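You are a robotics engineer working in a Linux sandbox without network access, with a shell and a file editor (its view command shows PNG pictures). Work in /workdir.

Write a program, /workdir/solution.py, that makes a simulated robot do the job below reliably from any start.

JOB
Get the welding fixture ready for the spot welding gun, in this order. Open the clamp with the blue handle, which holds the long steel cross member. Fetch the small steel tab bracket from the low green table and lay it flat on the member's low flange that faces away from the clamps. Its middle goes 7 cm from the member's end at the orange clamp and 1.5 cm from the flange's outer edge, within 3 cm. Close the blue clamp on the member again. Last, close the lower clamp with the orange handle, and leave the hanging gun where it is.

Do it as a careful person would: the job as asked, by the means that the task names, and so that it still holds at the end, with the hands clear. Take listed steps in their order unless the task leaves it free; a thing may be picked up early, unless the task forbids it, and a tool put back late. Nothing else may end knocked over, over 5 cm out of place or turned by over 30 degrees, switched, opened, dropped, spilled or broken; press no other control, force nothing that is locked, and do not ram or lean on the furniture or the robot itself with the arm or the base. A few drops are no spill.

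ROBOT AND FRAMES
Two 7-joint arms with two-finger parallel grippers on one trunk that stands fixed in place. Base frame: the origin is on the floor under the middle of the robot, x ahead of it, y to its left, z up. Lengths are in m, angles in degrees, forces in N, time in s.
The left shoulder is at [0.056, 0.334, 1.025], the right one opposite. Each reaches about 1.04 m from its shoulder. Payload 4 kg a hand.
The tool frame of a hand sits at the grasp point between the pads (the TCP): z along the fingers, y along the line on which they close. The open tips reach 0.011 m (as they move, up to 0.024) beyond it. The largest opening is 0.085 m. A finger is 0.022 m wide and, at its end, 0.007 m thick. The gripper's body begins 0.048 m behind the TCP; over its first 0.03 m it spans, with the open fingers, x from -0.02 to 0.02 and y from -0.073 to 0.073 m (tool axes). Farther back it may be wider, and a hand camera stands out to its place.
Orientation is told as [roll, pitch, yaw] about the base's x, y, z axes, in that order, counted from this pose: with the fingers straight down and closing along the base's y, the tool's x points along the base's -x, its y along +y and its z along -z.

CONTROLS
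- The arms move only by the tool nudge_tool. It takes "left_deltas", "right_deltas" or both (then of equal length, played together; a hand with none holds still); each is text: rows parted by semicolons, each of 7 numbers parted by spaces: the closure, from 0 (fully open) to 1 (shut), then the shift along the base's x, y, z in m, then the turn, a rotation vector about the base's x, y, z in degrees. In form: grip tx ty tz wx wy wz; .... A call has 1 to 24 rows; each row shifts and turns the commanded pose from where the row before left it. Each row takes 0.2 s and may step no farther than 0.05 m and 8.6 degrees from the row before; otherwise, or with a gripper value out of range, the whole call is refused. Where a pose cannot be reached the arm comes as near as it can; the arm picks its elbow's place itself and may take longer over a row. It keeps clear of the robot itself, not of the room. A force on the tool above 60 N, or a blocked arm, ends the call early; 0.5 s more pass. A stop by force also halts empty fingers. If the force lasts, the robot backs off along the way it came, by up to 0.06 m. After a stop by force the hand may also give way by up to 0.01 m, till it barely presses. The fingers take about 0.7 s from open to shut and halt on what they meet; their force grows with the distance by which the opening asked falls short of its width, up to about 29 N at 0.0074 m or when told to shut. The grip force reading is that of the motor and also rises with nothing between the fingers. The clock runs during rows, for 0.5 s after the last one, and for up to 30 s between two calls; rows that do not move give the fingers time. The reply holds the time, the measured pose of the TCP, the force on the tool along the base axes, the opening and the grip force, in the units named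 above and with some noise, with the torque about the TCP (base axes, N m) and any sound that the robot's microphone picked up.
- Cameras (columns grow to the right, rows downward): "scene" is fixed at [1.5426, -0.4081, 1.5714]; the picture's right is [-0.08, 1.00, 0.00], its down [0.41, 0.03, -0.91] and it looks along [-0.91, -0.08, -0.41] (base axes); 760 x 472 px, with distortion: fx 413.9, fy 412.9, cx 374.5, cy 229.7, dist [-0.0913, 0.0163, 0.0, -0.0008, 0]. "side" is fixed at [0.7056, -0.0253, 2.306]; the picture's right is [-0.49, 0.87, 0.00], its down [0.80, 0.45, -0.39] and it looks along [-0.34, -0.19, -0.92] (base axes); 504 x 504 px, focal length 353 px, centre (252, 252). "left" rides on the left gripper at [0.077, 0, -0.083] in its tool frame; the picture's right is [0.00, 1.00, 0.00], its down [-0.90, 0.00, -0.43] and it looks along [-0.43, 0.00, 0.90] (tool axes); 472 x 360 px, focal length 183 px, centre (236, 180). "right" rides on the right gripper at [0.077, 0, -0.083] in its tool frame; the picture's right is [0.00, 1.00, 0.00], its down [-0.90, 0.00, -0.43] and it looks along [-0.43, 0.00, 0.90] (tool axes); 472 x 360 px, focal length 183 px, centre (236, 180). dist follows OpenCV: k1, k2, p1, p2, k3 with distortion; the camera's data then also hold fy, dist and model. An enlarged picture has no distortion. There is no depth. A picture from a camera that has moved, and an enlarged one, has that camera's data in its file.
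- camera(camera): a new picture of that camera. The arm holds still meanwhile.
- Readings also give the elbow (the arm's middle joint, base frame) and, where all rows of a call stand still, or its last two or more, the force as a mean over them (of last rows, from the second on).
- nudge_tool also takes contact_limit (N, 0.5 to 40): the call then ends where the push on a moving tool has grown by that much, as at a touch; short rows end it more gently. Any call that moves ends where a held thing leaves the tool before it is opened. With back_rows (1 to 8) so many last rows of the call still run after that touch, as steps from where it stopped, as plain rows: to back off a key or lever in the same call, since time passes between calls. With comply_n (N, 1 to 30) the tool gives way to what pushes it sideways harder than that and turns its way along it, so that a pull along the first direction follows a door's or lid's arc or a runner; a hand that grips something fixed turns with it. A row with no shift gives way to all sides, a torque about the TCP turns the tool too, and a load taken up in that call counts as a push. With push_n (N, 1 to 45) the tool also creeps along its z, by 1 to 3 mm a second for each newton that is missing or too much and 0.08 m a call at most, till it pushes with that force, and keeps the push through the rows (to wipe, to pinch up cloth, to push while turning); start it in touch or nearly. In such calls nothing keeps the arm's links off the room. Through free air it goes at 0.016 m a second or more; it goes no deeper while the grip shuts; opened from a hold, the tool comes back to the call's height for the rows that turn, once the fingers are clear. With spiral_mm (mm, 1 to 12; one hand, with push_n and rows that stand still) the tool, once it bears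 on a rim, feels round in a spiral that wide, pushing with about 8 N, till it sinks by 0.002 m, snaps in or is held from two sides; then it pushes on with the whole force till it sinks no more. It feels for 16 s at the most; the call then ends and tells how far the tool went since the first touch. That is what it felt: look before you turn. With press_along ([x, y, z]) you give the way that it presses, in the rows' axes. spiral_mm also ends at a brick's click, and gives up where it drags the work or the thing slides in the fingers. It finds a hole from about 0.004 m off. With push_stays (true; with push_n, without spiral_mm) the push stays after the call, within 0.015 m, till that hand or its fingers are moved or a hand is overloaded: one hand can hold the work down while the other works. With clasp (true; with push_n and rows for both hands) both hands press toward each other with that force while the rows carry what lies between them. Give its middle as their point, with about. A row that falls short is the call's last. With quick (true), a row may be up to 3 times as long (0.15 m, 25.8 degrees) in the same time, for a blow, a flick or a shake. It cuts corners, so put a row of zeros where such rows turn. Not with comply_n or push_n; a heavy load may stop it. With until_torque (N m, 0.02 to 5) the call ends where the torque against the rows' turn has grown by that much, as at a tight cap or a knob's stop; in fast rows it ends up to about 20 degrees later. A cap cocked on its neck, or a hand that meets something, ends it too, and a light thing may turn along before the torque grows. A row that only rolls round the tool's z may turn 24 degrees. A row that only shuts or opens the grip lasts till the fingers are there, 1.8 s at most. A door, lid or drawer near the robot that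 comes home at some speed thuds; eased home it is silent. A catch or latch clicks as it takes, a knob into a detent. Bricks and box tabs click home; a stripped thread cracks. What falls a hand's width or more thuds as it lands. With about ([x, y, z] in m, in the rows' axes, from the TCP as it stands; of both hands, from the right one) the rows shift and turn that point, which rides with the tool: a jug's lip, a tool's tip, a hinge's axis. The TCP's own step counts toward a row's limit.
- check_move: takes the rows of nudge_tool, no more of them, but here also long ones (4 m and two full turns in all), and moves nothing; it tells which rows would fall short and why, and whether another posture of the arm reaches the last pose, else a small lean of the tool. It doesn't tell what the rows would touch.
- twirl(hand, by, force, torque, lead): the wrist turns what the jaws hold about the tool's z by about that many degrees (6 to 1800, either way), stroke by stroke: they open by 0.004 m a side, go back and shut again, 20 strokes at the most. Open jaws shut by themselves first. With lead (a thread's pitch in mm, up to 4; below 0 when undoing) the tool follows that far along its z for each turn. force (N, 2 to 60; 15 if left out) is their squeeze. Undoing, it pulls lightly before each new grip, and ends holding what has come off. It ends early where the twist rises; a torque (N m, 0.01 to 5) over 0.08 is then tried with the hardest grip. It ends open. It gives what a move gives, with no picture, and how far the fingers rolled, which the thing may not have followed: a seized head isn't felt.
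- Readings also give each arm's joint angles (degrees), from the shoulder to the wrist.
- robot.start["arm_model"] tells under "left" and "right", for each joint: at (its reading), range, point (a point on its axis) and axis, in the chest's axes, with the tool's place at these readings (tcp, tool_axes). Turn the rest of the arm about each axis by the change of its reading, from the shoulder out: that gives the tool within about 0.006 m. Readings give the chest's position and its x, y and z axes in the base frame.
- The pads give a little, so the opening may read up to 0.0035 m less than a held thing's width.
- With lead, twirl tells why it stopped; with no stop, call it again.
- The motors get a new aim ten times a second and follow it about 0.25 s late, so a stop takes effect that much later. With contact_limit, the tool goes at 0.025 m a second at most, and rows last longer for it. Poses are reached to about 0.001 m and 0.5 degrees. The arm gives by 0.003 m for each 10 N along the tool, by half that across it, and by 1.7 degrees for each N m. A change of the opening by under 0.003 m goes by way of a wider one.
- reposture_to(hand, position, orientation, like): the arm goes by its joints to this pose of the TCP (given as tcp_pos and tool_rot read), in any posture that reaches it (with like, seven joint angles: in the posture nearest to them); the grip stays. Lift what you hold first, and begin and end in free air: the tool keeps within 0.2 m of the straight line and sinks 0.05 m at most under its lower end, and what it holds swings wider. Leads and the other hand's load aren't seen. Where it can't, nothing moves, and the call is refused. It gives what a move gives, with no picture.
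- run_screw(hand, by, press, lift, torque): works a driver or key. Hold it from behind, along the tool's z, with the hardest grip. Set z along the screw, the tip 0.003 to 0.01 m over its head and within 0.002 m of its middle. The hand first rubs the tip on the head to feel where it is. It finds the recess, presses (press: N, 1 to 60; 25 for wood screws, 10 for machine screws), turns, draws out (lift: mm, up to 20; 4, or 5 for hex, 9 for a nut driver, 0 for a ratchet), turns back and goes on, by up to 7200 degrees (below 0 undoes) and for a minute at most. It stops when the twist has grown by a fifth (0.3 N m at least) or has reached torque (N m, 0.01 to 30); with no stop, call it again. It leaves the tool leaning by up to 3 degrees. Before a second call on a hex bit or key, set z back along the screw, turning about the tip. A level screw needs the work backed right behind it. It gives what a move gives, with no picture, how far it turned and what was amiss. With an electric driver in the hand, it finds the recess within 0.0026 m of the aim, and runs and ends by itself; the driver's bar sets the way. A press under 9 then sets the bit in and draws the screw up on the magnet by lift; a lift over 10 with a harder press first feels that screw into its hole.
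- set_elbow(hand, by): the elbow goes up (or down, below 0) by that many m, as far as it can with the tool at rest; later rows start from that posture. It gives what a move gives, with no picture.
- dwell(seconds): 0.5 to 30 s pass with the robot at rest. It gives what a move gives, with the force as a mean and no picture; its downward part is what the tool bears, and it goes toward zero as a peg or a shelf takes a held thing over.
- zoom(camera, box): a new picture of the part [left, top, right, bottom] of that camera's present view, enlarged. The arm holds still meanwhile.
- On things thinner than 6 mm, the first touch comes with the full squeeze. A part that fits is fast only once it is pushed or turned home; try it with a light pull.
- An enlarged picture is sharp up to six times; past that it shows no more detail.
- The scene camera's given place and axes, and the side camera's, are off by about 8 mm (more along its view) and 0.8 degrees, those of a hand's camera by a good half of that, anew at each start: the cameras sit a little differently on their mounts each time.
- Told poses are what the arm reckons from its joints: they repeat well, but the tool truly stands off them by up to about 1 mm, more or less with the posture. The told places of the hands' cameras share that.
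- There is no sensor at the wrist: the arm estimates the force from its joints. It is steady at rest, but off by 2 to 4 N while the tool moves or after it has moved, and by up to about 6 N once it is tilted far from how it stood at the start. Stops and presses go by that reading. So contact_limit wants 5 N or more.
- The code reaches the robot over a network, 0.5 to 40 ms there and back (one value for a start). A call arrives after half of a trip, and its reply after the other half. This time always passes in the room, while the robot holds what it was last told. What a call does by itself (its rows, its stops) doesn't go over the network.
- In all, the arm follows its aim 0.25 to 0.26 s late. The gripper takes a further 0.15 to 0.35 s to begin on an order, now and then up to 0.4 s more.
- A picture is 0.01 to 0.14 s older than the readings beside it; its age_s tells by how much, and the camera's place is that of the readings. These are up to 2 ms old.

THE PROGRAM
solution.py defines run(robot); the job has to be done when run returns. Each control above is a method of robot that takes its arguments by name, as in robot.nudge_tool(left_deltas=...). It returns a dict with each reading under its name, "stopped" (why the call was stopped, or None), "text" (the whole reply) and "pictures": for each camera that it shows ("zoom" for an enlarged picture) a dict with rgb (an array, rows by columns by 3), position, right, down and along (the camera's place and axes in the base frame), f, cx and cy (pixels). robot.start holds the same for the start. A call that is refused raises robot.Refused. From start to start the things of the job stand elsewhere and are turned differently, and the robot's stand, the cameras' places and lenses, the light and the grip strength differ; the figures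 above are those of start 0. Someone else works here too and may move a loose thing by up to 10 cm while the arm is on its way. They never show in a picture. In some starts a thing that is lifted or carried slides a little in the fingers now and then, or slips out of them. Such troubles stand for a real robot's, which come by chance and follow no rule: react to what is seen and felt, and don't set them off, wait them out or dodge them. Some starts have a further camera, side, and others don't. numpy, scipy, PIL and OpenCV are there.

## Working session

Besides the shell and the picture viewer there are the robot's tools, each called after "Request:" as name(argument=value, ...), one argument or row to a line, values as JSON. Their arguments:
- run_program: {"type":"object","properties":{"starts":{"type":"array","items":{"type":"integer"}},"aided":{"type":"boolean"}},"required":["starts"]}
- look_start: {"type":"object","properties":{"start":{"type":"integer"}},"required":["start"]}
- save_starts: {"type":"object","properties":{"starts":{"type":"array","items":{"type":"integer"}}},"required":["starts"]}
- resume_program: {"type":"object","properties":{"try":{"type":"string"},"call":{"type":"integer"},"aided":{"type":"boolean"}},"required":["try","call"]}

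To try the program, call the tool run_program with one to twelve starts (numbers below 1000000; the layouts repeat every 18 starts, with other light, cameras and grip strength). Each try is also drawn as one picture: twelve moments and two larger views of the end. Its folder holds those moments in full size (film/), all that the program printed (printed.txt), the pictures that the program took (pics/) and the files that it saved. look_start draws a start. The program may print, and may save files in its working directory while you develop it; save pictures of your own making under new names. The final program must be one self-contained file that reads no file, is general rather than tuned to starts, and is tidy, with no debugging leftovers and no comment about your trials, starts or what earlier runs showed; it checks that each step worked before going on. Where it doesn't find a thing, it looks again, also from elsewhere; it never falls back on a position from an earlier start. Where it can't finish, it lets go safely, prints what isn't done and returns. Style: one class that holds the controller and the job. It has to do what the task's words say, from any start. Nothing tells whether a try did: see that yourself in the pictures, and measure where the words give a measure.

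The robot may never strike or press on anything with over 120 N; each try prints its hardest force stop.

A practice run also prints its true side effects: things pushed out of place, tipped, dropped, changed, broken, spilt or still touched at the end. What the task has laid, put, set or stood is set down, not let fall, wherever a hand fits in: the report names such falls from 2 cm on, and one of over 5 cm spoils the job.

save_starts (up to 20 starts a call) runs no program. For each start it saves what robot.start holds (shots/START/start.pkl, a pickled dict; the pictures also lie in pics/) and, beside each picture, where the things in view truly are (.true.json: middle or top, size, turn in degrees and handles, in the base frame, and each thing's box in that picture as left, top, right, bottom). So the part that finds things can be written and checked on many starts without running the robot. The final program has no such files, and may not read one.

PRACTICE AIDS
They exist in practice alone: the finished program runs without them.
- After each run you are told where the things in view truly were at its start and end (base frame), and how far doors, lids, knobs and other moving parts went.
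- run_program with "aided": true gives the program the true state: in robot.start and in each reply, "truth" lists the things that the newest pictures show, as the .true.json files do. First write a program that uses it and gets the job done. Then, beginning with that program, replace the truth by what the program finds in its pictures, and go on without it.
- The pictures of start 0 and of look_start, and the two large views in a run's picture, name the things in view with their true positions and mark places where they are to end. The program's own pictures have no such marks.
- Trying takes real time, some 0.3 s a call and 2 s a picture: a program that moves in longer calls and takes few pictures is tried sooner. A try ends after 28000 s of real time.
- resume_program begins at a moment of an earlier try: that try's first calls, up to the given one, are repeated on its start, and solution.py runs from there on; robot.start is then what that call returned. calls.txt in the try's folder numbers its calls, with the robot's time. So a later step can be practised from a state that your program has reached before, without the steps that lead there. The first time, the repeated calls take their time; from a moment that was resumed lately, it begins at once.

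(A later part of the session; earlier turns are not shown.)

```bash
cd /workdir/dev && cat p3_vision.py
```

```text
    # ---- Pictures ----

    def make_view(self, camera, picture):
        """Adds the camera's pose, a grey image and the masks of the two colours to a picture."""
        pose = shift(*picture["position"])
        pose[:3, :3] = np.transpose([picture[axis] for axis in ("right", "down", "along")])
        rgb = cv2.GaussianBlur(np.asarray(picture["rgb"], np.float32), (0, 0), 0.8)
        neutral = (rgb.min(2) > 0.65 * rgb.max(2)) & (rgb.max(2) < 250)
        cast = rgb[neutral].sum(0) + 1
        hue, saturation, value = cv2.split(cv2.cvtColor(rgb * (cast.mean() / cast), cv2.COLOR_RGB2HSV))
        self.mounts.setdefault(camera, np.zeros(6))
        return dict(picture, camera=camera, pose=pose, grey=rgb.mean(2), angles=dict(self.angles),
                    orange=(abs(hue - 18) < 12) & (saturation > 0.45) & (value > 60),
                    blue=(abs(hue - 210) < 17) & (saturation > 0.28) & (saturation * value > 11))

    def camera_pose(self, view):
        return view["pose"] @ offset(self.mounts[view["camera"]])

    def project(self, view, points):
        """The pixels of points in the base frame."""
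        x, y, z = np.moveaxis(apply(inv(self.camera_pose(view)), points), -1, 0)
        x, y = x / np.maximum(z, 1e-3), y / np.maximum(z, 1e-3)
        if view.get("dist") is not None:
            k1, k2, p1, p2, k3 = view["dist"]
            square = np.minimum(x * x + y * y, 3)
            scale = 1 + square * (k1 + square * (k2 + square * k3)) + 2 * (p1 * y + p2 * x)
            x, y = x * scale + p2 * square, y * scale + p1 * square
        return np.stack([view["f"] * x + view["cx"], view.get("fy", view["f"]) * y + view["cy"]], -1)

    def shoot(self, camera, points=None, margin=15):
        """A new picture, enlarged around the given points."""
        view = self.make_view(camera, self.robot.start["pictures"][camera])
        size = np.array(view["grey"].shape[::-1])
        if points is not None:
            if camera == self.hand:
                view["pose"] = self.tool() @ EYE
            pixels = self.project(view, points)
            low, high = pixels.min(0) - margin, pixels.max(0) + margin
            extent = size * max(((high - low) / size).max(), 0.18)
            if extent[0] < 0.95 * size[0]:
                corner = np.clip((low + high - extent) / 2, 0, size - extent)
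                reply = self.robot.zoom(camera=camera, box=[int(v) for v in (*corner, *corner + extent)])
                return self.make_view(camera, reply["pictures"]["zoom"])
        return self.make_view(camera, self.robot.camera(camera=camera)["pictures"][camera])

    def pixels_per_metre(self, view, point):
        return view["f"] / max(apply(inv(self.camera_pose(view)), point)[2], 0.05)

    def in_sight(self, eye, points):
        """Tells which points no part of the fixture hides from the eye, both in the fixture's frame."""
        boxes = CELL[:9].reshape(-1, 3, 2) + [0.004, -0.004]
        along = (boxes - points[:, None, :, None]) / (eye - points + 1e-9)[:, None, :, None]
        return ~(np.maximum(along.min(3).max(2), 0) < np.minimum(along.max(3).min(2), 1)).any(1)

    def edge_pixels(self, view, poses, edges):
        """For each pose of a thing, the pixels of its edge points and the edges' directions there."""
        spins = poses[:, :3, :3].transpose(0, 2, 1)
        points = edges[:, :3] @ spins + poses[:, None, :3, 3]
        pixels = self.project(view, points)
        along = self.project(view, points + 0.001 * edges[:, 3:] @ spins) - pixels
        return pixels, along / (norm(along, axis=-1, keepdims=True) + 1e-9)

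    def edge_support(self, view, poses, edges, tolerance, contrast):
        """For each pose and edge point, how well (0 to 1) the picture shows an edge running that way."""
        dx, dy = (cv2.Sobel(view["grey"], cv2.CV_32F, k, 1 - k, scale=1 / 8) for k in (1, 0))
        maps = []
        for angle in np.arange(12) * np.pi / 12:
            across = abs(dy * np.cos(angle) - dx * np.sin(angle))
            along = abs(dx * np.cos(angle) + dy * np.sin(angle))
            strength = np.maximum(across - 1.5 * along, 0) / (across + contrast)
            maps.append(ndimage.gaussian_filter(ndimage.maximum_filter(strength, int(tolerance) | 1), tolerance / 2))
        pixels, along = self.edge_pixels(view, poses, edges)
        layer = np.round(np.arctan2(along[..., 1], along[..., 0]) * 12 / np.pi) % 12
        return ndimage.map_coordinates(np.array(maps), [layer, pixels[..., 1], pixels[..., 0]], order=0)

    def trace_edges(self, view, pose, edges, reach, bright_left):
        """Seeks each edge point within reach pixels; rows of point, normal, found pixel and weight."""
        (pixels,), (along,) = self.edge_pixels(view, pose[None], edges)
        normal = along[:, ::-1] * [1, -1]
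        steps = np.arange(-reach - 1, reach + 1.01, 0.25)
        places = (pixels[:, None, None] + steps[:, None, None] * normal[:, None, None]
                  + np.arange(-2, 3)[:, None] * along[:, None, None])
        profile = ndimage.map_coordinates(view["grey"], [places[..., 1], places[..., 0]], order=1, cval=np.nan)
        slope = np.nan_to_num(4 * ndimage.gaussian_filter1d(profile.mean(2), 2.5, order=1, mode="nearest"))
        slope = slope if bright_left else abs(slope)
        best = (slope * np.exp(-0.3 * (steps / reach) ** 2)).argmax(1)
        found = (slope[np.arange(len(edges)), best] > (6 if bright_left else 2)) & (abs(steps[best]) < reach)
        return np.c_[edges[:, :3], normal, pixels + steps[best, None] * normal, np.full(len(edges), 0.7)][found]

    def misfit(self, view, pose, marks):
        """The weighted distances, in pixels, between marks and where the pose puts them."""
        return ((self.project(view, apply(pose, marks[:, :3])) - marks[:, 5:7]) * marks[:, 3:5]).sum(1) * marks[:, 7]

    # ---- Finding the fixture ----

    def sleeve_points(self, name, angle):
        """Points round both ends of a handle's coloured sleeve."""
        ring = [(SLEEVE_RADIUS * np.cos(a), SLEEVE_RADIUS * np.sin(a), z)
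                for z in CLAMPS[name]["sleeve"] for a in np.arange(12) * np.pi / 6]
        return apply(self.handle_frame(name, angle), ring)

    def sleeve_outline(self, view, name, angle):
        return cv2.convexHull(self.project(view, self.sleeve_points(name, angle)).astype(np.float32))

    def handle_marks(self, view, name, reach):
        """Marks from the patch of colour within reach metres that matches a handle's sleeve."""
        middle = self.sleeve_points(name, view["angles"][name]).mean(0)
        moments = cv2.moments(self.sleeve_outline(view, name, view["angles"][name]))
        area = max(moments["m00"], 1.0)
        _, _, stats, centres = cv2.connectedComponentsWithStats(view[name].astype(np.uint8))
        away = centres - [moments["m10"] / area, moments["m01"] / area]
        distance = norm(away, axis=1) / self.pixels_per_metre(view, middle)
        whole = (stats[:, :2] > 0).all(1) & (stats[:, :2] + stats[:, 2:4] < view["grey"].shape[::-1]).all(1)
        fits = whole & (abs(np.log(stats[:, 4] / area + 1e-9)) < 0.35) & (distance < reach)
        if not fits.any():
            return np.zeros((0, 8))
        pixel = self.project(view, middle) + away[np.where(fits, distance, np.inf).argmin()]
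        return np.array([np.r_[apply(inv(self.fixture), middle), normal, pixel, 1.5] for normal in np.eye(2)])

    def member_edges(self, eye):
        """The member's edges that show against the room from an eye in the fixture's frame."""
        edges = MEMBER[self.in_sight(eye, MEMBER[:, :3])]
        beyond = (CROWN[:, 0] - eye[0]) * CROWN[:, 4] > 1.6 * (eye[2] - CROWN[:, 2])
        return np.vstack([edges, CROWN[beyond & self.in_sight(eye, CROWN[:, :3])]])

    def fit_fixture(self, reaches):
        """Fits the fixture's pose and the cameras' mounts to all views kept so far.

        Returns how well the newest view agrees: the share of the member's edges that it shows
        in their places, plus a quarter for each handle.
        """
        cameras = sorted({view["camera"] for view in self.views})
        spread = np.concatenate([np.repeat([0.005, 0.5] if camera in HANDS else [0.01, 0.8], 3) for camera in cameras])

        def errors(values):
            self.fixture = shift(*values[:3]) @ turn("z", values[3])
            self.mounts.update(zip(cameras, values[4:].reshape(-1, 6).copy()))
            seen = np.concatenate([self.misfit(view, self.fixture, view["marks"]) for view in self.views])
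            return np.r_[seen / (1 + (seen * 0.002 / reach) ** 2) ** 0.35, values[2] / 0.005, values[4:] / spread,
                         (values[:4] - first[:4]) / [0.2, 0.2, 0.2, 20]]

        mounts = [self.mounts[camera] for camera in cameras]
        values = first = np.concatenate([self.fixture[:3, 3], [heading(self.fixture)], *mounts])
        view = self.views[-1]
        for reach in reaches:
            handles = np.vstack([self.handle_marks(view, name, 3 * reach) for name in CLAMPS])
            edges = self.member_edges((inv(self.fixture) @ self.camera_pose(view))[:3, 3])
            scale = self.pixels_per_metre(view, apply(self.fixture, GOAL))
            traced = self.trace_edges(view, self.fixture, edges, max(reach * scale, 2.5), True)
            view["marks"] = handles if reach > 0.02 else np.vstack([handles, traced])
            result = optimize.least_squares(errors, values, x_scale=np.r_[0.01, 0.01, 0.01, 1, spread], max_nfev=15)
            values = result.x
            errors(values)
        lever = np.radians(np.cross([0, 0, 1], self.fixture[:3, :3] @ GOAL))
        effect = np.c_[np.eye(3), lever]
        self.doubt = np.sqrt(np.trace(effect @ inv(result.jac.T @ result.jac)[:4, :4] @ effect.T))
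        agreeing = (abs(self.misfit(view, self.fixture, handles)).reshape(-1, 2).max(1) < 0.008 * scale).sum()
        return (abs(self.misfit(view, self.fixture, traced)) < 1.2).sum() / max(len(edges), 1) + 0.25 * agreeing

    def guess_fixture(self, view):
        """Likely poses of the fixture, best first: each puts the orange handle on an orange patch."""
        def cover(name, heights):
            frames = poses @ CLAMPS[name]["hinge"] @ turn("y", self.angles[name])
            pixels = self.project(view, frames[:, None, :3, 3] + frames[:, None, :3, 2] * np.c_[heights])
            return ndimage.map_coordinates(soft[name], [pixels[..., 1], pixels[..., 0]], order=1).mean(1)

        eye = self.camera_pose(view)
        clamp = CLAMPS["orange"]
        middle = apply(clamp["hinge"] @ turn("y", self.angles["orange"]), (0, 0, np.mean(clamp["sleeve"])))
        lens = np.array([[view["f"], 0, view["cx"]], [0, view.get("fy", view["f"]), view["cy"]], [0, 0, 1]])
        headings = np.array([turn("z", yaw) @ shift(*-middle) for yaw in range(0, 360, 2)])
        _, _, stats, centres = cv2.connectedComponentsWithStats(view["orange"].astype(np.uint8))
        poses = []
        for area, centre in zip(stats[1:, 4], centres[1:]):
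            ray = np.r_[cv2.undistortPoints(centre[None, None], lens, view.get("dist"))[0, 0], 1]
            for depth in np.geomspace(0.15, 3.5, 260):
                point = apply(eye, ray * depth)
                if abs(point[2] - middle[2]) < 0.03 + 0.035 * depth and 4e-4 < area * (depth / view["f"]) ** 2 < 4e-3:
                    poses.append(shift(*point) @ headings)
        if not poses:
            return []
        poses = np.concatenate(poses)
        soft = {name: ndimage.gaussian_filter(view[name].astype(float), 1.5) for name in CLAMPS}
        score = 4 * self.edge_support(view, poses, np.vstack([MEMBER, CROWN])[::2], 2, 12).mean(1)
        for name, clamp in CLAMPS.items():
            low, high = clamp["sleeve"]
            score += cover(name, np.linspace(low + 0.006, high - 0.006, 4)) - cover(name, [low - 0.02, high + 0.02])
        guesses = []
        for _ in range(6):
            guesses.append(poses[score.argmax()])
            score[norm(poses[:, :3, 3] - guesses[-1][:3, 3], axis=1) < 0.06] = -np.inf
        return guesses

    def landmarks(self):
        return np.vstack([apply(self.fixture, MEMBER[::4, :3])]
                         + [self.sleeve_points(name, angle)[::3] for name, angle in self.angles.items()])

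    def add_view(self, view, reaches):
        """Refines the fixture's pose with one more view, unless that view disagrees with it."""
        before = self.fixture, self.doubt, dict(self.mounts), list(self.views)
        self.views.append(view)
        quality = self.fit_fixture(reaches)
        self.note("view", view["camera"], round(quality, 2), round(self.doubt, 4))
        if quality < 0.75:
            self.fixture, self.doubt, self.mounts, self.views = before
        return quality >= 0.75

    def spot_fixture(self, view):
        """Tries to find the fixture in one camera's view and confirms it in an enlarged picture."""
        guesses = self.guess_fixture(view)
        if not guesses:
            return False
        self.fixture = guesses[0]
        close = self.shoot(view["camera"], self.landmarks(), 25)
        fits = []
        for guess in guesses:
            self.fixture, self.views = guess, [close]
            fits.append((self.fit_fixture((0.02, 0.015) + FINE), self.fixture))
            self.views, self.mounts[view["camera"]] = [], np.zeros(6)
        self.fixture = max(fits, key=lambda fit: fit[0])[1]
        return self.add_view(close, (0.02,) + FINE)

    def scan_for_fixture(self):
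        """Looks round with the hands' cameras, turning each wrist where it stands."""
        for self.hand in HANDS:
            way = -np.sign(self.joints()[6]) * (self.chain(self.joints()[None])[1][0, 6] @ self.tool()[:3, 2])
            for _ in range(5):
                if self.spot_fixture(self.shoot(self.hand)):
                    return True
                self.follow([self.tool() @ turn("z", 45 * way)], contact_limit=10)
        return False

    def aim_camera(self, targets, eyes, points, avoid=()):
        """Brings the hand's camera to one of the eyes so that it shows the points clear of the fingers.

        It aims between the targets and prefers a pose unlike the camera poses in avoid.
        """
        view = self.make_view(self.hand, self.robot.start["pictures"][self.hand])
        paths, costs = [], []
        for eye, roll in itertools.product(apply(self.fixture, eyes), range(0, 360, 20)):
            rays = np.array(targets) - eye
            x, y, z = (rays / norm(rays, axis=1, keepdims=True)).mean(0)
            aim = turn("ZYZ", [np.degrees(np.arctan2(y, x)), np.degrees(np.arctan2(np.hypot(x, y), z)), roll])
            paths.append([shift(*eye) @ aim @ shift(*-EYE[:3, 3])])
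            view["pose"] = paths[-1][0] @ EYE
            slopes = (self.project(view, points) - [view["cx"], view["cy"]]) / view["f"]
            hidden = ((abs(slopes[:, 0]) > 1.15) | (abs(slopes[:, 1] + 0.42) > 0.46)).mean()
            novelty = min([120] + [norm(step_between(pose, view["pose"]) * np.repeat([200, 1], 3)) for pose in avoid])
            costs.append(30 * hidden - novelty / 50)
        keep = np.argsort(costs + self.random.uniform(0, 0.01, len(costs)))[:150]
        chosen = self.plan(np.array(paths)[keep], np.array(costs)[keep], least=0.02)
        return chosen is not None and self.travel(chosen[1])

    def view_fixture(self, avoid=()):
        """Moves the hand's camera over the fixture and takes a picture of member and handles."""
        targets = [self.sleeve_points(name, angle).mean(0) for name, angle in self.angles.items()]
        eyes = list(itertools.product((-0.24, -0.12, 0.0, 0.12), (0.22, 0.32, 0.42), (1.32, 1.42)))
        self.aim_camera(2 * targets + [apply(self.fixture, GOAL)], eyes, self.landmarks(), avoid)
        return self.shoot(self.hand, self.landmarks(), 15 + 1000 * self.doubt)

    def locate_fixture(self):
        """Finds the fixture from afar, chooses the arm, and measures it closely with that hand's camera."""
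        pictures = self.robot.start["pictures"]
        fixed = [camera for camera in pictures if camera not in HANDS]
        if not (any(self.spot_fixture(self.make_view(camera, pictures[camera])) for camera in fixed)
                or any(self.spot_fixture(self.shoot(camera)) for camera in fixed) or self.scan_for_fixture()):
            raise Unfinished("no camera shows the fixture")
        for camera in fixed:
            if camera != self.views[0]["camera"]:
                self.add_view(self.shoot(camera, self.landmarks(), 35), (0.04, 0.02) + FINE)
        self.hand = "left" if apply(self.fixture, GOAL)[1] > 0 else "right"
        tried, good = [], 0
        for _ in range(6):
            view = self.view_fixture(tried)
            tried.append(view["pose"])
            good += self.add_view(view, (0.03, 0.015) + FINE)
            if good >= 3 or good == 2 and self.doubt < 0.0015:
                break
        if good < 2:
            raise Unfinished("the hand's camera does not confirm where the fixture stands")

    def handle_angle(self, view, name):
        """The angle at which a handle's sleeve best covers a patch of its colour, or None."""
        _, labels, stats, _ = cv2.connectedComponentsWithStats(view[name].astype(np.uint8))
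        angles = np.arange(SHUT - 4, OPEN + 6, 0.5)
        overlaps = []
        for angle in angles:
            shape = np.clip(self.sleeve_outline(view, name, angle), -4000, 4000)
            inside = cv2.fillConvexPoly(np.zeros(labels.shape, np.uint8), np.int32(shape.round()), 1) > 0
            shared = np.bincount(labels[inside], minlength=len(stats))
            overlaps.append((shared / (stats[:, 4] + inside.sum() - shared))[1:].max(initial=0))
        self.note("angle", name, view["camera"], angles[np.argmax(overlaps)], round(max(overlaps), 2))
        return angles[np.argmax(overlaps)] if max(overlaps) > 0.65 else None

    def measure_handle(self, name):
        """Looks how a handle stands, from where the hand is or else from above the fixture."""
        sweep = np.vstack([self.sleeve_points(name, angle) for angle in np.linspace(SHUT, OPEN, 4)])
        view = self.shoot(self.hand, sweep)
        tried = []
        while (angle := self.handle_angle(view, name)) is None:
            if len(tried) == 3:
                raise Unfinished(f"the {name} handle cannot be seen")
            tried.append(view["pose"])
            view = self.view_fixture(tried)
        self.angles[name] = float(np.clip(angle, SHUT, OPEN))
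        return self.angles[name]

    # ---- Finding the bracket ----

    def bracket_edges(self, view, pose):
        """The rims of the bracket's plate, hole and tab on the faces that are turned to the camera."""
        eye = (inv(pose) @ self.camera_pose(view))[:3, 3]
        x, y, z = LENGTH / 2 - SHEET * (eye[0] < LENGTH / 2), WIDTH / 2, SHEET * (eye[2] > 0)
        plate = outline([(x, y, z), (-LENGTH / 2, y, z), (-LENGTH / 2, -y, z), (x, -y, z), (x, y, z)], 0.006)
        tab = outline([(x, y, z), (x, y, HEIGHT), (x, -y, HEIGHT), (x, -y, z)], 0.006)
        return np.vstack([HOLE + [0, 0, z, 0, 0, 0], plate, tab])

    def fit_bracket(self, view, poses, spread, edges=None):
        """Refines the best of some poses within a spread along its own axes; also gives its edge support."""
        scale = self.pixels_per_metre(view, poses[0][:3, 3])
        rough = self.bracket_edges(view, poses[0]) if edges is None else edges
        first = poses[self.edge_support(view, poses, rough, max(2, 0.002 * scale), 4).mean(1).argmax()]
        edges = self.bracket_edges(view, first) if edges is None else edges

        def errors(values):
            seen = self.misfit(view, first @ offset(values * spread), marks)
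            return np.r_[seen / (1 + seen ** 2) ** 0.35, values]

        values = np.zeros(6)
        for reach in (0.003, 0.002, 0.0012):
            marks = self.trace_edges(view, first @ offset(values * spread), edges, max(2, reach * scale), False)
            values = optimize.least_squares(errors, values, max_nfev=20).x
        pose = first @ offset(values * spread)
        return pose, self.edge_support(view, pose[None], edges, max(3, 0.001 * scale), 4).mean()

    def table_map(self, view, image, height):
        """An image redrawn as seen from straight above, for things at one height over the table."""
        pixels = self.project(view, apply(self.fixture, TABLE_GRID + [0, 0, height])).astype(np.float32)
        return cv2.remap(image.astype(np.float32), pixels, None, cv2.INTER_LINEAR)

    def note_clutter(self, view):
        """Takes the blue parts bin on the table as an obstacle."""
        rim = self.table_map(view, view["blue"], 0.06) > 0.5
        foot = ndimage.binary_dilation(ndimage.binary_fill_holes(self.table_map(view, view["blue"], 0.01) > 0.5), iterations=8)
        places = TABLE_GRID[::6, ::6][ndimage.binary_opening(rim & foot, iterations=2)[::6, ::6]]
        places = apply(self.fixture, places[::len(places) // 80 + 1] + [0, 0, 0.055])
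        self.clutter = np.c_[places, np.full(len(places), 0.008)]

    def spot_bracket(self, view):
        """The bracket's pose on the table, sought round each bright patch; None if it is not in view."""
        top = self.table_map(view, view["grey"] * ~view["blue"], 0.005)
        bright = ndimage.gaussian_filter(np.log(top + 30), 4) - ndimage.gaussian_filter(np.log(top + 30), 16)
        peaks = np.argwhere((bright == ndimage.maximum_filter(bright, 13)) & (bright > 0.03))
        around = np.array([shift(x, y) for x, y in itertools.product(np.arange(-0.021, 0.022, 0.003), repeat=2)])
        around = (around[:, None] @ np.array([turn("z", yaw) for yaw in range(0, 360, 6)])).reshape(-1, 4, 4)
        fits = [self.fit_bracket(view, self.fixture @ shift(*TABLE_GRID[tuple(peak)]) @ around, RESTING)
                for peak in sorted(peaks, key=lambda peak: -bright[tuple(peak)])[:8]]
        pose, support = max(fits, key=lambda fit: fit[1], default=(None, 0))
        self.note("bracket", pose, sorted(round(float(f[1]), 2) for f in fits))
        return pose if support > 0.45 else None

    def find_bracket(self):
        """Looks down on the table, from several places if need be, till the bracket shows."""
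        tried = []
        for y in (0.2, 0.2, 0.05, -0.1):
            eyes = list(itertools.product((0.18, 0.24, 0.3), (0.26, 0.32), (0.82, 0.88)))
            area = apply(self.fixture, list(itertools.product((0.17, 0.41), (y - 0.1, y + 0.09), [TABLE_TOP])))
            self.aim_camera(area, eyes, area, tried)
            view = self.shoot(self.hand, area, 25)
            tried.append(view["pose"])
            self.note_clutter(view)
            pose = self.spot_bracket(view)
            if pose is not None:
                return pose
        raise Unfinished("the bracket is not to be found on the table")

    def look_near(self, expected):
        """A close look for the bracket where it is expected to lie; its pose, or None."""
        corners = list(itertools.product((-0.06, 0.06), (-0.035, 0.035), [0.01]))
        view = self.shoot(self.hand, apply(expected, corners), 10)
        steps = np.arange(-0.012, 0.013, 0.002)
        poses = [expected @ shift(x, y) @ turn("z", yaw) for x, y, yaw in itertools.product(steps, steps, range(-12, 13, 4))]
        pose, support = self.fit_bracket(view, np.array(poses), RESTING)
        self.note("bracket", pose, "near", round(support, 2))
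        return pose if support > 0.45 else None

    def look_in_hand(self):
        """Measures how the bracket sits in the fingers; tells whether it is seen there."""
        held = self.tool() @ self.load
        view = self.shoot(self.hand, apply(held, list(itertools.product((-0.05, 0.05), (-0.03, 0.03), [0]))), 10)
        edges = self.bracket_edges(view, held)
        edges = edges[edges[:, 0] < 0.015]
        poses = [held @ TAB @ shift(0, y, z) @ turn("XY", [roll, sag]) @ inv(TAB) for y, z, roll, sag in itertools.product(
            np.arange(-0.012, 0.013, 0.002), np.arange(-0.012, 0.005, 0.002), range(-30, 31, 5), (-4, 0))]
        pose, support = self.fit_bracket(view, np.array(poses), GRIPPED, edges)
        self.note("bracket", pose, "in hand", round(support, 2), step_between(np.eye(4), inv(held) @ pose).round(4).tolist())
        if support > 0.45:
            self.load = inv(self.tool()) @ pose
        return support > 0.45
```

```bash
cd /workdir/dev && cat p4_job.py p9_log.py build.sh lg.sh
```

```text
    # ---- Working the clamps ----

    def swing_handle(self, name, target, beyond):
        """Takes a handle between the pads and leads it along its arc.

        The arm gives under the toggle's force, so it aims beyond the target by some degrees.
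        """
        def hold(angle, azimuth, when_shut, when_open, flip):
            lean = np.interp(angle, (SHUT, OPEN), (when_shut, when_open))
            return (self.handle_frame(name, angle) @ shift(z=clamp["hold"])
                    @ turn("ZY", [azimuth, lean]) @ DOWN @ turn("z", flip))

        clamp = CLAMPS[name]
        grasps = list(itertools.product(*clamp["grasps"], (0, 180)))
        paths = []
        for grasp in grasps:
            arc = [hold(angle, *grasp) for angle in np.linspace(self.angles[name], target, 11)]
            paths.append([arc[0] @ shift(z=-back) for back in (0.075, 0.04)] + arc
                         + [arc[-1] @ shift(z=-back) for back in (0.04, 0.075)])
        self.grip(0.06)
        chosen = self.plan(paths, [0.7 * (g[0] % 90 != 0) + abs(g[1] - g[2]) / 100 for g in grasps], name)
        if chosen is None or not self.travel(chosen[1]):
            return
        path, grasp = paths[chosen[0]], grasps[chosen[0]]
        self.note("swing", name, grasp)
        if (self.follow(path[2:3], contact_limit=15) and 0.015 < self.grip(0) < 0.035
                and self.follow(path[3:4], start=path[2], pace=0.003)
                and self.follow(path[4:-3], start=path[3], pace=0.01)):
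            self.follow([path[-3], hold(target + beyond, *grasp)], start=path[-4], pace=0.002,
                        contact_limit=clamp["push"])
            self.angles[name] = target
        self.grip(0.06)
        self.follow([self.tool() @ shift(z=-0.075)])

    def clamp_at(self, name, target):
        return abs(self.angles[name] - target) <= (2.5 if target == SHUT else 8)

    def set_clamp(self, name, target):
        """Works a clamp till its handle is seen at the target."""
        for attempt in range(5):
            self.swing_handle(name, target, -6 - 3 * attempt if target == SHUT else attempt)
            self.measure_handle(name)
            if self.clamp_at(name, target):
                return
        raise Unfinished(f"the {name} handle stays at {self.angles[name]:.0f} degrees")

    # ---- Moving the bracket ----

    def carry_path(self, pose, spot, grasp, winding):
        """Tool poses that go down to the bracket and take it, upright and above the table, to a spot."""
        taken, laid = pose @ grasp.pose(), spot @ grasp.held()
        path = [taken @ shift(z=-back) for back in (0.06, 0.03, 0, 0.05)]
        lifted, hovering = path[-1][:3, 3], laid[:3, 3] + [0, 0, HOVER]
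        bend = apply(self.fixture, HOIST) if hovering[2] - lifted[2] > 0.2 else (lifted + hovering) / 2
        yaw = (heading(spot) - heading(pose) + 180) % 360 - 180
        yaw -= 360 * np.sign(yaw) * winding
        righting = step_between(turn("z", yaw) @ taken, laid) * [0, 0, 0, 1, 1, 1]
        for s in np.arange(1, 11) / 10:
            path.append(turn("z", (s - 1) * yaw) @ offset(s * righting) @ turn("z", yaw) @ taken)
            path[-1][:3, 3] = (1 - s) ** 2 * lifted + 2 * s * (1 - s) * bend + s ** 2 * hovering
        return path + [laid]

    def plan_carry(self, pose):
        """Chooses how to take the bracket to its place or, failing that, to where it is easier to take.

        Returns the spot, the grasp, the way round that it turns and the arm's first posture.
        """
        on_flange = [(self.fixture @ shift(*GOAL) @ turn("z", -90 * np.sign(lean)), lean, winding)
                     for lean in (-25, -20, -15, 15, 20, 25) for winding in (0, 1)]
        on_table = [(self.fixture @ shift(*OPEN_SPOT) @ turn("z", yaw), lean, 0)
                    for lean in (-55, -42, -28, -14, 0, 14, 28, 42, 55) for yaw in (20, 70, 120)]
        for endings, across, rocks, twists in ((on_flange, False, range(0, 21, 5), (0,)),
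                                               (on_flange, False, range(0, 26, 5), (-20, 0, 20)),
                                               (on_table, True, (0,), (-25, 0, 25)),
                                               (on_table, False, (-15, 0, 15, 25), (-20, 0, 20))):
            options = [(spot, Grasp(across, lean, flip, rock, twist), winding) for (spot, lean, winding), flip, rock, twist
                       in itertools.product(endings, (0, 180), rocks, twists)]
            costs = [abs(grasp.lean) / 30 + abs(grasp.rock) / 15 + abs(grasp.twist) / 30 + winding
                     for _, grasp, winding in options]
            self.opening = options[0][1].opening()
            chosen = self.plan([self.carry_path(pose, *option) for option in options], costs, "bracket")
            if chosen is not None:
                return *options[chosen[0]], chosen[1]
        raise Unfinished("the arm cannot reach the bracket where it lies")

    def holding(self):
        """Tells whether the tab is still between the fingers."""
        if self.read("grip_width") < 0.0008:
            self.load = None
        return self.load is not None

    def set_down(self, spot, opening):
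        """Lowers the bracket on a spot till it is felt to rest, lets go and draws the hand up."""
        def over(height):
            return shift(z=height) @ spot @ inv(self.load)

        if self.follow([over(0.012)], pace=0.004, contact_limit=8):
            self.follow([over(-0.015)], pace=0.0012, contact_limit=6)
        self.grip(opening)
        self.load = None
        self.follow([shift(z=0.06) @ self.tool()], pace=0.01)

    def carry_bracket(self, pose):
        """Picks the bracket up and lays it down elsewhere; where it is then seen to lie, or None."""
        spot, grasp, winding, posture = self.plan_carry(pose)
        self.note("pick", tuple(grasp), winding, apply(inv(self.fixture), spot[:3, 3]).round(2))
        self.grip(grasp.opening())
        pose = self.look_near(pose) if self.travel(posture) else None
        if pose is None:
            return None
        path = self.carry_path(pose, spot, grasp, winding)
        self.follow(path[1:2])
        self.follow(path[2:3], pace=0.003, contact_limit=8)
        if norm(step_between(self.tool(), path[2])[:3]) > 0.005 or not 0.0008 < self.grip(0) < grasp.width() + 0.003:
            self.grip(grasp.opening())
            self.follow(path[:1])
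            return None
        self.load = inv(grasp.held())
        for stretch, pace in ((path[3:4], 0.01), (path[4:11], 0.025)):
            self.follow(stretch, pace=pace)
            if not self.holding():
                return None
        if not grasp.across:
            self.look_in_hand()
        self.follow(path[11:13] + [shift(z=HOVER) @ spot @ inv(self.load)], pace=0.015)
        if not self.holding():
            return None
        if not grasp.across:
            self.look_in_hand()
        self.set_down(spot, grasp.opening())
        return self.look_near(spot)

    def in_place(self, pose):
        return norm(apply(inv(self.fixture), pose[:3, 3]) - GOAL) < 0.02

    def fetch_bracket(self):
        """Brings the bracket to the flange, again if need be, till it is seen in its place."""
        pose = None
        for _ in range(8):
            pose = self.find_bracket() if pose is None else pose
            if self.in_place(pose):
                return
            pose = self.carry_bracket(pose)
        raise Unfinished("the bracket does not get to its place")

    def work(self):
        try:
            self.locate_fixture()
            self.set_clamp("blue", OPEN)
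            self.fetch_bracket()
            self.set_clamp("blue", SHUT)
            self.set_clamp("orange", SHUT)
            view = self.view_fixture()
            for name in CLAMPS:
                self.handle_angle(view, name)
            self.travel(np.radians(self.robot.start[self.hand + "_joint angles"]))
        except Unfinished as error:
            print("Not done:", error)


def run(robot):
    FixtureJob(robot).work()




class _Spy:
    def __init__(s, r):
        s.r = r; s.start = r.start; s.Refused = r.Refused; s.n = 0
        s.T = {t['name']: t for t in r.start.get('truth', [])}
    def __getattr__(s, k):
        def f(**a):
            s.n += 1
            o = getattr(s.r, k)(**a)
            s.T.update({t['name']: t for t in o.get('truth', [])})
            return o
        return f
def _note(self, *a):
    T = self.robot.T; a = list(a)
    if a[0] == 'bracket' and a[1] is not None:
        P = a[1]; c = apply(P, [0, 0, .011])
        a[1] = (apply(inv(self.fixture), c).round(3), round(float(np.degrees(np.arctan2(P[1, 0], P[0, 0]))), 1), round(float(np.degrees(np.arccos(min(1, P[2, 2])))), 1))
        if 'steel tab bracket' in T:
            t = T['steel tab bracket']; a += ['ERR', ((c - t['centre']) * 1000).round(1), t['yaw'], t['tilt'], 'AT', apply(inv(self.fixture), t['centre']).round(3)]
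    elif a[0] == 'bracket' and 'steel tab bracket' in T:
        t = T['steel tab bracket']; a += [t['yaw'], t['tilt'], 'AT', apply(inv(self.fixture), t['centre']).round(3)]
    if a[0] == 'view' and 'blue clamp handle' in T:
        b = T['blue clamp handle']; F = shift(*b['pivot'][:2]) @ turn('z', np.degrees(np.arctan2(b['axis'][1], b['axis'][0])) + 90)
        a += ['ERR', ((apply(inv(F) @ self.fixture, GOAL) - GOAL) * 1000).round(1), step_between(F, self.fixture)[5].round(2), 'mount', (self.mounts[a[1]] * [1e3, 1e3, 1e3, 1, 1, 1]).round(1)]
    if a[0] == 'angle' and T: a += ['TRUE', T.get(a[1] + ' clamp handle', {}).get('now')]
    with open('log.txt', 'a') as f, np.printoptions(suppress=True): print(self.robot.n, *a, file=f)
FixtureJob.note = _note
_run = run
def run(robot):
    _run(_Spy(robot))
cd /workdir/dev; cat p1_head.py p2_motion.py p3_vision.py p4_job.py p9_log.py > ../solution.py; python3 -c "import sys; sys.path.insert(0,'..'); import solution"
#!/bin/sh
# short log of runs
for d in "$@"; do echo "== $d"; grep -E "bracket|pick|swing|angle|left the|sound|heard|thud|stops so|Refus|MARK" $d/log.txt | sed -E 's/array//g; s/ +/ /g' | cut -c1-${W:-170}; done
```

```bash
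cd /workdir/dev && cat lib.py fake.py t4.py; ls; ls ../runs | tail -20; cat t12.py t13.py
```

```text
import pickle,json,glob,numpy as np,cv2
def load(i):
    s=pickle.load(open(f'/workdir/shots/{i}/start.pkl','rb'))
    T={}
    for f in glob.glob(f'/workdir/shots/{i}/pics/*.true.json'):
        for t in json.load(open(f))['things']: T[t['name']]=t
    b=T['blue clamp handle']; yaw=np.radians(round(np.degrees(np.arctan2(b['axis'][1],b['axis'][0]))+90))
    F=np.eye(4); F[:2,:2]=[[np.cos(yaw),-np.sin(yaw)],[np.sin(yaw),np.cos(yaw)]]; F[:2,3]=b['pivot'][:2]
    if abs(yaw-np.pi/4)<.01 and abs(b['pivot'][0]-.636)<.001: F[:2,3]=[0.6364,0.1414]
    return s,T,F
def proj(p,X):
    d=np.asarray(X,float)-p['position']; z=d@p['along']; x=d@p['right']/z; y=d@p['down']/z
    if p.get('dist') is not None:
        k1,k2,p1,p2,k3=p['dist']; r=x*x+y*y; s=1+k1*r+k2*r*r+k3*r**3
        x,y=x*s+2*p1*x*y+p2*(r+2*x*x),y*s+p1*(r+2*y*y)+2*p2*x*y
    return np.stack([p['f']*x+p['cx'],p.get('fy',p['f'])*y+p['cy']],-1),z
def ray(p,uv):
    K=np.array([[p['f'],0,p['cx']],[0,p.get('fy',p['f']),p['cy']],[0,0,1.]])
    x,y=cv2.undistortPoints(np.array([[uv]],float),K,np.array(p.get('dist',np.zeros(5)),float))[0,0]
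    d=np.array(p['along'])+x*np.array(p['right'])+y*np.array(p['down']); return d/np.linalg.norm(d)
def infix(p,F):
    q=dict(p); q['position']=F[:3,:3].T@(np.array(p['position'])-F[:3,3])
    for k in('right','down','along'): q[k]=F[:3,:3].T@np.array(p[k])
    return q
def tri(obs):
    A=np.zeros((3,3));b=np.zeros(3);L=[]
    for p,uv in obs:
        d=ray(p,uv);M=np.eye(3)-np.outer(d,d);A+=M;b+=M@p['position'];L.append((M,p['position']))
    X=np.linalg.solve(A,b); return X.round(4),[round(float(np.linalg.norm(M@(X-o))),3) for M,o in L]
def cam(i,c='scene'):
    s,T,F=load(i); return infix(s['pictures'][c],F)
def pic(path,F=None):
    p=json.load(open(path.replace('.png','.json'))); p={k:(np.array(v) if isinstance(v,list) else v) for k,v in p.items()}
    p['rgb']=cv2.imread(path)[:,:,::-1].copy()
    return p if F is None else infix(p,F)
def onplane(p,uv,ax,val):
    d=ray(p,uv); return (p['position']+d*(val-p['position'][ax])/d[ax]).round(4)
import sys,time,numpy as np
sys.path.insert(0,'/workdir')
from lib import load
import solution as S
from scipy.spatial.transform import Rotation
class Fake:
    class Refused(Exception): pass
    def __init__(s,i):
        s.start,T,s.F=load(i); s.start['truth']=list(T.values()); s.T=T; s.s=dict(s.start); s.s['text']=''; s.k=S.FixtureJob(s)
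    def set(s,h,q):
        s.k.hand=h; P=s.k.chain(q[None])[2][0]; s.s=dict(s.s)
        s.s[h+'_joint angles']=np.degrees(q); s.s[h+'_tcp_pos']=P[:3,3]; s.s[h+'_tool_rot']=Rotation.from_matrix((P@S.DOWN)[:3,:3]).as_euler('xyz',degrees=True); return s.s
    def reposture_to(s,hand,position,orientation,like): return s.set(hand,np.radians(like))
    def nudge_tool(s,**k):
        h='left' if 'left_deltas' in k else 'right'; s.k.hand=h; q=np.radians(s.s[h+'_joint angles'])[None]; P=s.k.chain(q)[2][0]
        for r in k[h+'_deltas'].split(';'):
            r=np.array(r.split(),float); t=P[:3,3]+r[1:4]; P=S.offset(r[1:])@P; P[:3,3]=t; q,_=s.k.solve(q,P[None],3)
        return s.set(h,q[0])
    def camera(s,**k): return s.s
    zoom=camera
if __name__=='__main__':
    S.FixtureJob.note=lambda s,*a: print('  ',*a) if a[0] in('plan',) else (print('   route',a[1],end='') if a[0]=='route' else None)
    import builtins
    S.print=lambda *a: None if 'angle' in str(a[0]) else print('  ',*a,end='')
    for i in map(int,sys.argv[1:]):
        t=time.time(); print('==',i)
        try: S.run(Fake(i))
        except Exception as e: print('FAIL',repr(e))
        print(round(time.time()-t,1),'s')
from fake import *
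from solution import *
last={}
FixtureJob.note=lambda s,*a: last.update(a=a)
def job(i):
    r=Fake(i);j=FixtureJob(r);j.fixture=r.F;j.hand='left' if apply(j.fixture,GOAL)[1]>0 else 'right';j.opening=.03;j.angles['blue']=OPEN;return j
def best(j,B,leans,side=False):
    paths=[];par=[]
    for lean,flip in itertools.product(leans,(0,180)):
        G=(shift(0.02,0,.004)@turn('y',lean)@turn('z',flip) if side else shift(LENGTH/2-SHEET/2,0,0.006+0.011*abs(np.sin(np.radians(lean))))@turn('x',lean)@turn('z',90+flip))@DOWN@shift(z=-FINGERTIP)
        paths.append([shift(z=h)@B@G for h in(.07,.035,0)]);par.append((lean,flip))
    r=j.plan(paths,0,'bracket',least=-0.02)
    return '   --   ' if r is None else f"{last['a'][3]*1000:3.0f}/{par[r[0]][0]:3d} "
if __name__=='__main__':
  for i in (0,2,4,17,3,9):
    j=job(i);print('layout',i,'place',[best(j,j.fixture@shift(*GOAL)@turn('z',90),[l]) for l in(0,-10,-15,-20,-25)])
    for y in(.15,.2,.25):
        print('  y',y,'tab',*[best(j,j.fixture@shift(x,y,.58)@turn('z',90),(-25,-20,-15,-10,0)) for x in(.17,.21,.26,.32,.38)],'side',*[best(j,j.fixture@shift(x,y,.58)@turn('z',90),(0,15,30),True) for x in(.17,.21,.26,.32,.38)])
boxes.py
build.sh
fake.py
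lg.sh
lib.py
m0.png
m1.png
m2.png
mont.py
p1_head.py
p2_motion.py
p3_vision.py
p4_job.py
p4_old.py
p9_aided.py
p9_exp.py
p9_log.py
t.png
t1.py
t10.py
t11.py
t12.py
t13.py
t2.png
t2.py
t3.py
t4.py
t5.py
t6.py
t7.py
t8.py
t9.py
tile.py
009_start0
009_start3
009_start9
010_start0
010_start1
010_start2
010_start5
010_start6
010_start7
011_start1
012_start1
013_start1
014_start1
014_start11
014_start12
014_start17
014_start8
014_start9
015_start12
015_start17
from t4 import *
import glob,re,ast
J={'right':job(17),'left':job(12)}
R=[]
for f in sorted(glob.glob('../runs/0*/log.txt')):
    for l in open(f):
        if ' HOP ' in l:
            h=l.split()[2]; q=np.array(ast.literal_eval(l[l.index('[['):])); j=J[h]
            p,a,t=j.chain(np.radians(q))
            st='R' if len(q)==2 else ('D' if norm(p[1]-p[2],axis=1).max()>.03 else 'o')
            s,e,w=p[1,1],p[1,3],p[1,5]; u=(w-s)/norm(w-s); v=e-s-((e-s)@u)*u
            sg=1 if h=='left' else -1
            P,A,T=j.chain(np.radians(np.linspace(q[0],q[1],20)))
            jac=np.concatenate([np.cross(A,T[:,None,:3,3]-P),A],2); sv=np.linalg.svd(jac,compute_uv=False)
            F=dict(ey=e[1]*sg,ex=e[0],ez=e[2],under=v[2],wy=w[1]*sg,wx=w[0],wz=w[2],tx=t[1,0,3],ty=t[1,1,3]*sg,tz=t[1,2,3],tilt=np.degrees(np.arccos(-t[1,2,2])),dq=abs(q[1]-q[0]).max(),sv=sv[-1,-1],svmin=sv[:,-1].min(),ewz=e[2]-w[2],etz=e[2]-t[1,2,3],dist=norm(t[1,:3,3]-t[0,:3,3]),rot=norm(step_between(t[0],t[1])[3:]),reach=norm(t[1,:3,3]-s))
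            F.update({f'j{k+1}':abs(q[1,k]) for k in range(7)}); F.update({f'd{k+1}':abs(q[1,k]-q[0,k]) for k in range(7)})
            R.append((st,F,q,h))
S=np.array([r[0] for r in R]); print({k:int((S==k).sum()) for k in 'oRD'})
if __name__=='__main__':
  from scipy.stats import mannwhitneyu
  for k in R[0][1]:
    v=np.array([r[1][k] for r in R])
    au=[mannwhitneyu(v[S==c],v[S=='o']).statistic/(S==c).sum()/(S=='o').sum() for c in 'RD']
    if max(abs(np.array(au)-.5))>.13: print(f'{k:6s}',np.round(au,2),*[c+str(np.percentile(v[S==c],[0,10,50,90,100]).round(2)) for c in 'oRD'])
from t12 import *
np.set_printoptions(suppress=True,precision=2,linewidth=200)
j=J['left']
for q in ([-9.7, -115.6, 79.9, 16.3, -55.5, -14.4, -60.2],[44.5, -71.4, -23.2, 122.3, -93.7, 48.8, -12.4]):
    p,a,t=j.chain(np.radians([q])); X=np.vstack([p[0,[1,3,5]],t[0,:3,3]]); print(X.ravel(),'fix',apply(inv(j.fixture),X).ravel())
print('D:')
for st,F,q,h in R:
    if st=='D':
        p,a,t=J[h].chain(np.radians(q)); print(h[0],q[1].astype(int),p[1,3],'->',p[2,3],'under',round(F['under'],2),'w',p[1,5])
o=[r for r in R if r[0]=='o']
print('ok lowest ey',sorted((round(r[1]['ey'],2),round(r[1]['ex'],2),round(r[1]['ez'],2)) for r in o)[:8])
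print('ok lowest under',np.sort([r[1]['under'] for r in o])[:15])
for lo,hi in((0,80),(80,90),(90,100),(100,120),(120,150),(150,180)): print(lo,hi,{k:sum(r[0]==k and lo<=r[1]['tilt']<hi for r in R) for k in 'oRD'})
```

View /tmp/a.png

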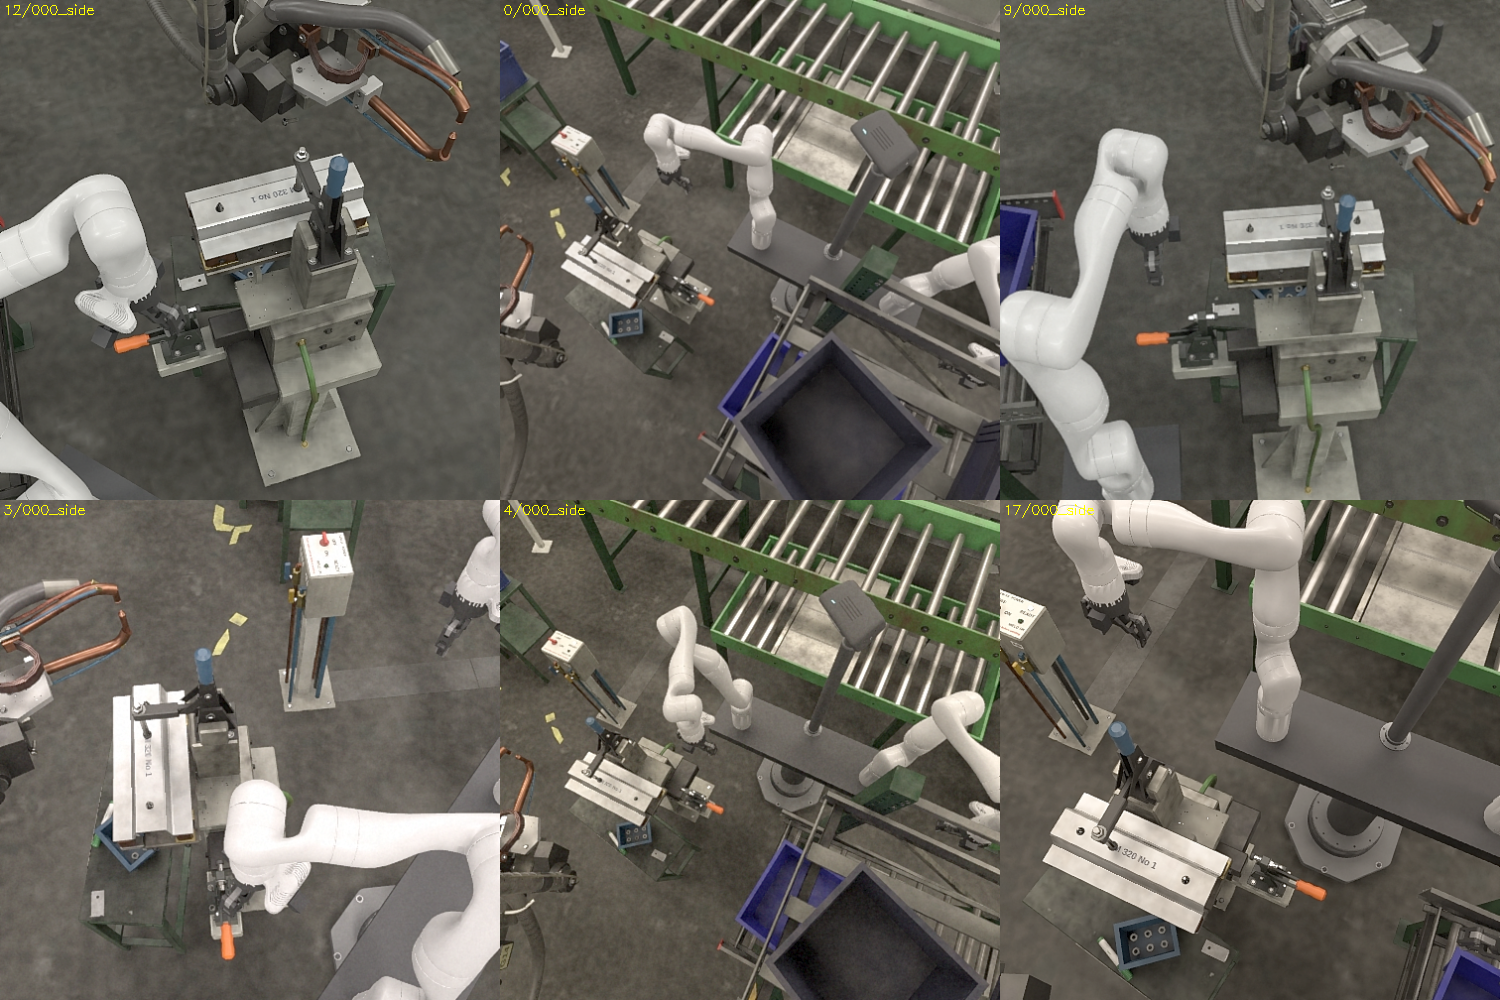

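```bash
cd /workdir/dev && cat boxes.py tile.py; G=0.7 python3 tile.py /tmp/b.png 2 472 ../shots/0/pics/000_scene.png ../shots/4/pics/000_scene.png ../shots/12/pics/000_scene.png ../shots/9/pics/000_scene.png
```

```text
CELL = [
    (0.04, 0.215, -0.13, 0.21, 0.99, 1.068),
    (0.097, 0.163, -0.12, 0.20, 1.06, 1.103),
    (0.122, 0.138, -0.08, 0.16, 1.10, 1.123),
    (-0.17, 0.12, -0.09, 0.15, 0.72, 1.01),
    (-0.10, 0.06, -0.04, 0.10, 0.0, 0.72),
    (-0.045, 0.045, -0.04, 0.055, 1.0, 1.21),
    (-0.15, 0.06, 0.14, 0.235, 0.74, 0.86),
    (-0.025, 0.055, 0.20, 0.35, 0.72, 0.76),
    (-0.02, 0.045, 0.235, 0.325, 0.75, 0.90),
    (-0.16, 0.52, 0.61, 2.6, 0.0, 0.88),
    (0.0, 0.42, 0.61, 1.3, 0.8, 1.08),
    (-0.14, 0.50, 0.67, 2.6, 1.22, 1.45),
    (0.03, 0.45, 0.70, 2.6, 1.3, 1.75),
    (-0.18, -0.09, 0.79, 0.89, 0.0, 1.57),
    (0.45, 0.54, 0.79, 0.89, 0.0, 1.57),
    (0.40, 0.56, -0.10, 0.11, 0.93, 2.2),
    (0.36, 1.3, -0.45, 0.0, 0.8, 1.3),
    (0.14, 0.45, -0.48, -0.21, 0.95, 1.25),
    (0.6, 1.0, -0.1, 0.15, 0.0, 1.3),
    (-0.47, -0.30, -0.82, -0.63, 0.0, 0.85),
    (-2.0, -0.95, -1.5, 2.5, 0.0, 0.85),
]
import sys,cv2,numpy as np,os
out=sys.argv[1]; n=int(sys.argv[2]); H=int(sys.argv[3]); fs=sys.argv[4:]
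ims=[]
for f in fs:
    im=cv2.imread(f); im=cv2.resize(im,(int(im.shape[1]*H/im.shape[0]),H),interpolation=cv2.INTER_AREA if H<im.shape[0] else cv2.INTER_CUBIC)
    if os.environ.get('G'): im=(255*(im/255.)**float(os.environ['G'])).astype(np.uint8)
    cv2.putText(im,'/'.join(f.split('/')[1:]).replace('pics/','').replace('.png',''),(3,14),0,0.45,(0,255,255),1); ims.append(im)
rows=[np.hstack(ims[i:i+n]) for i in range(0,len(ims),n)]
W=max(r.shape[1] for r in rows)
cv2.imwrite(out,np.vstack([np.pad(r,((0,0),(0,W-r.shape[1]),(0,0))) for r in rows]))
```

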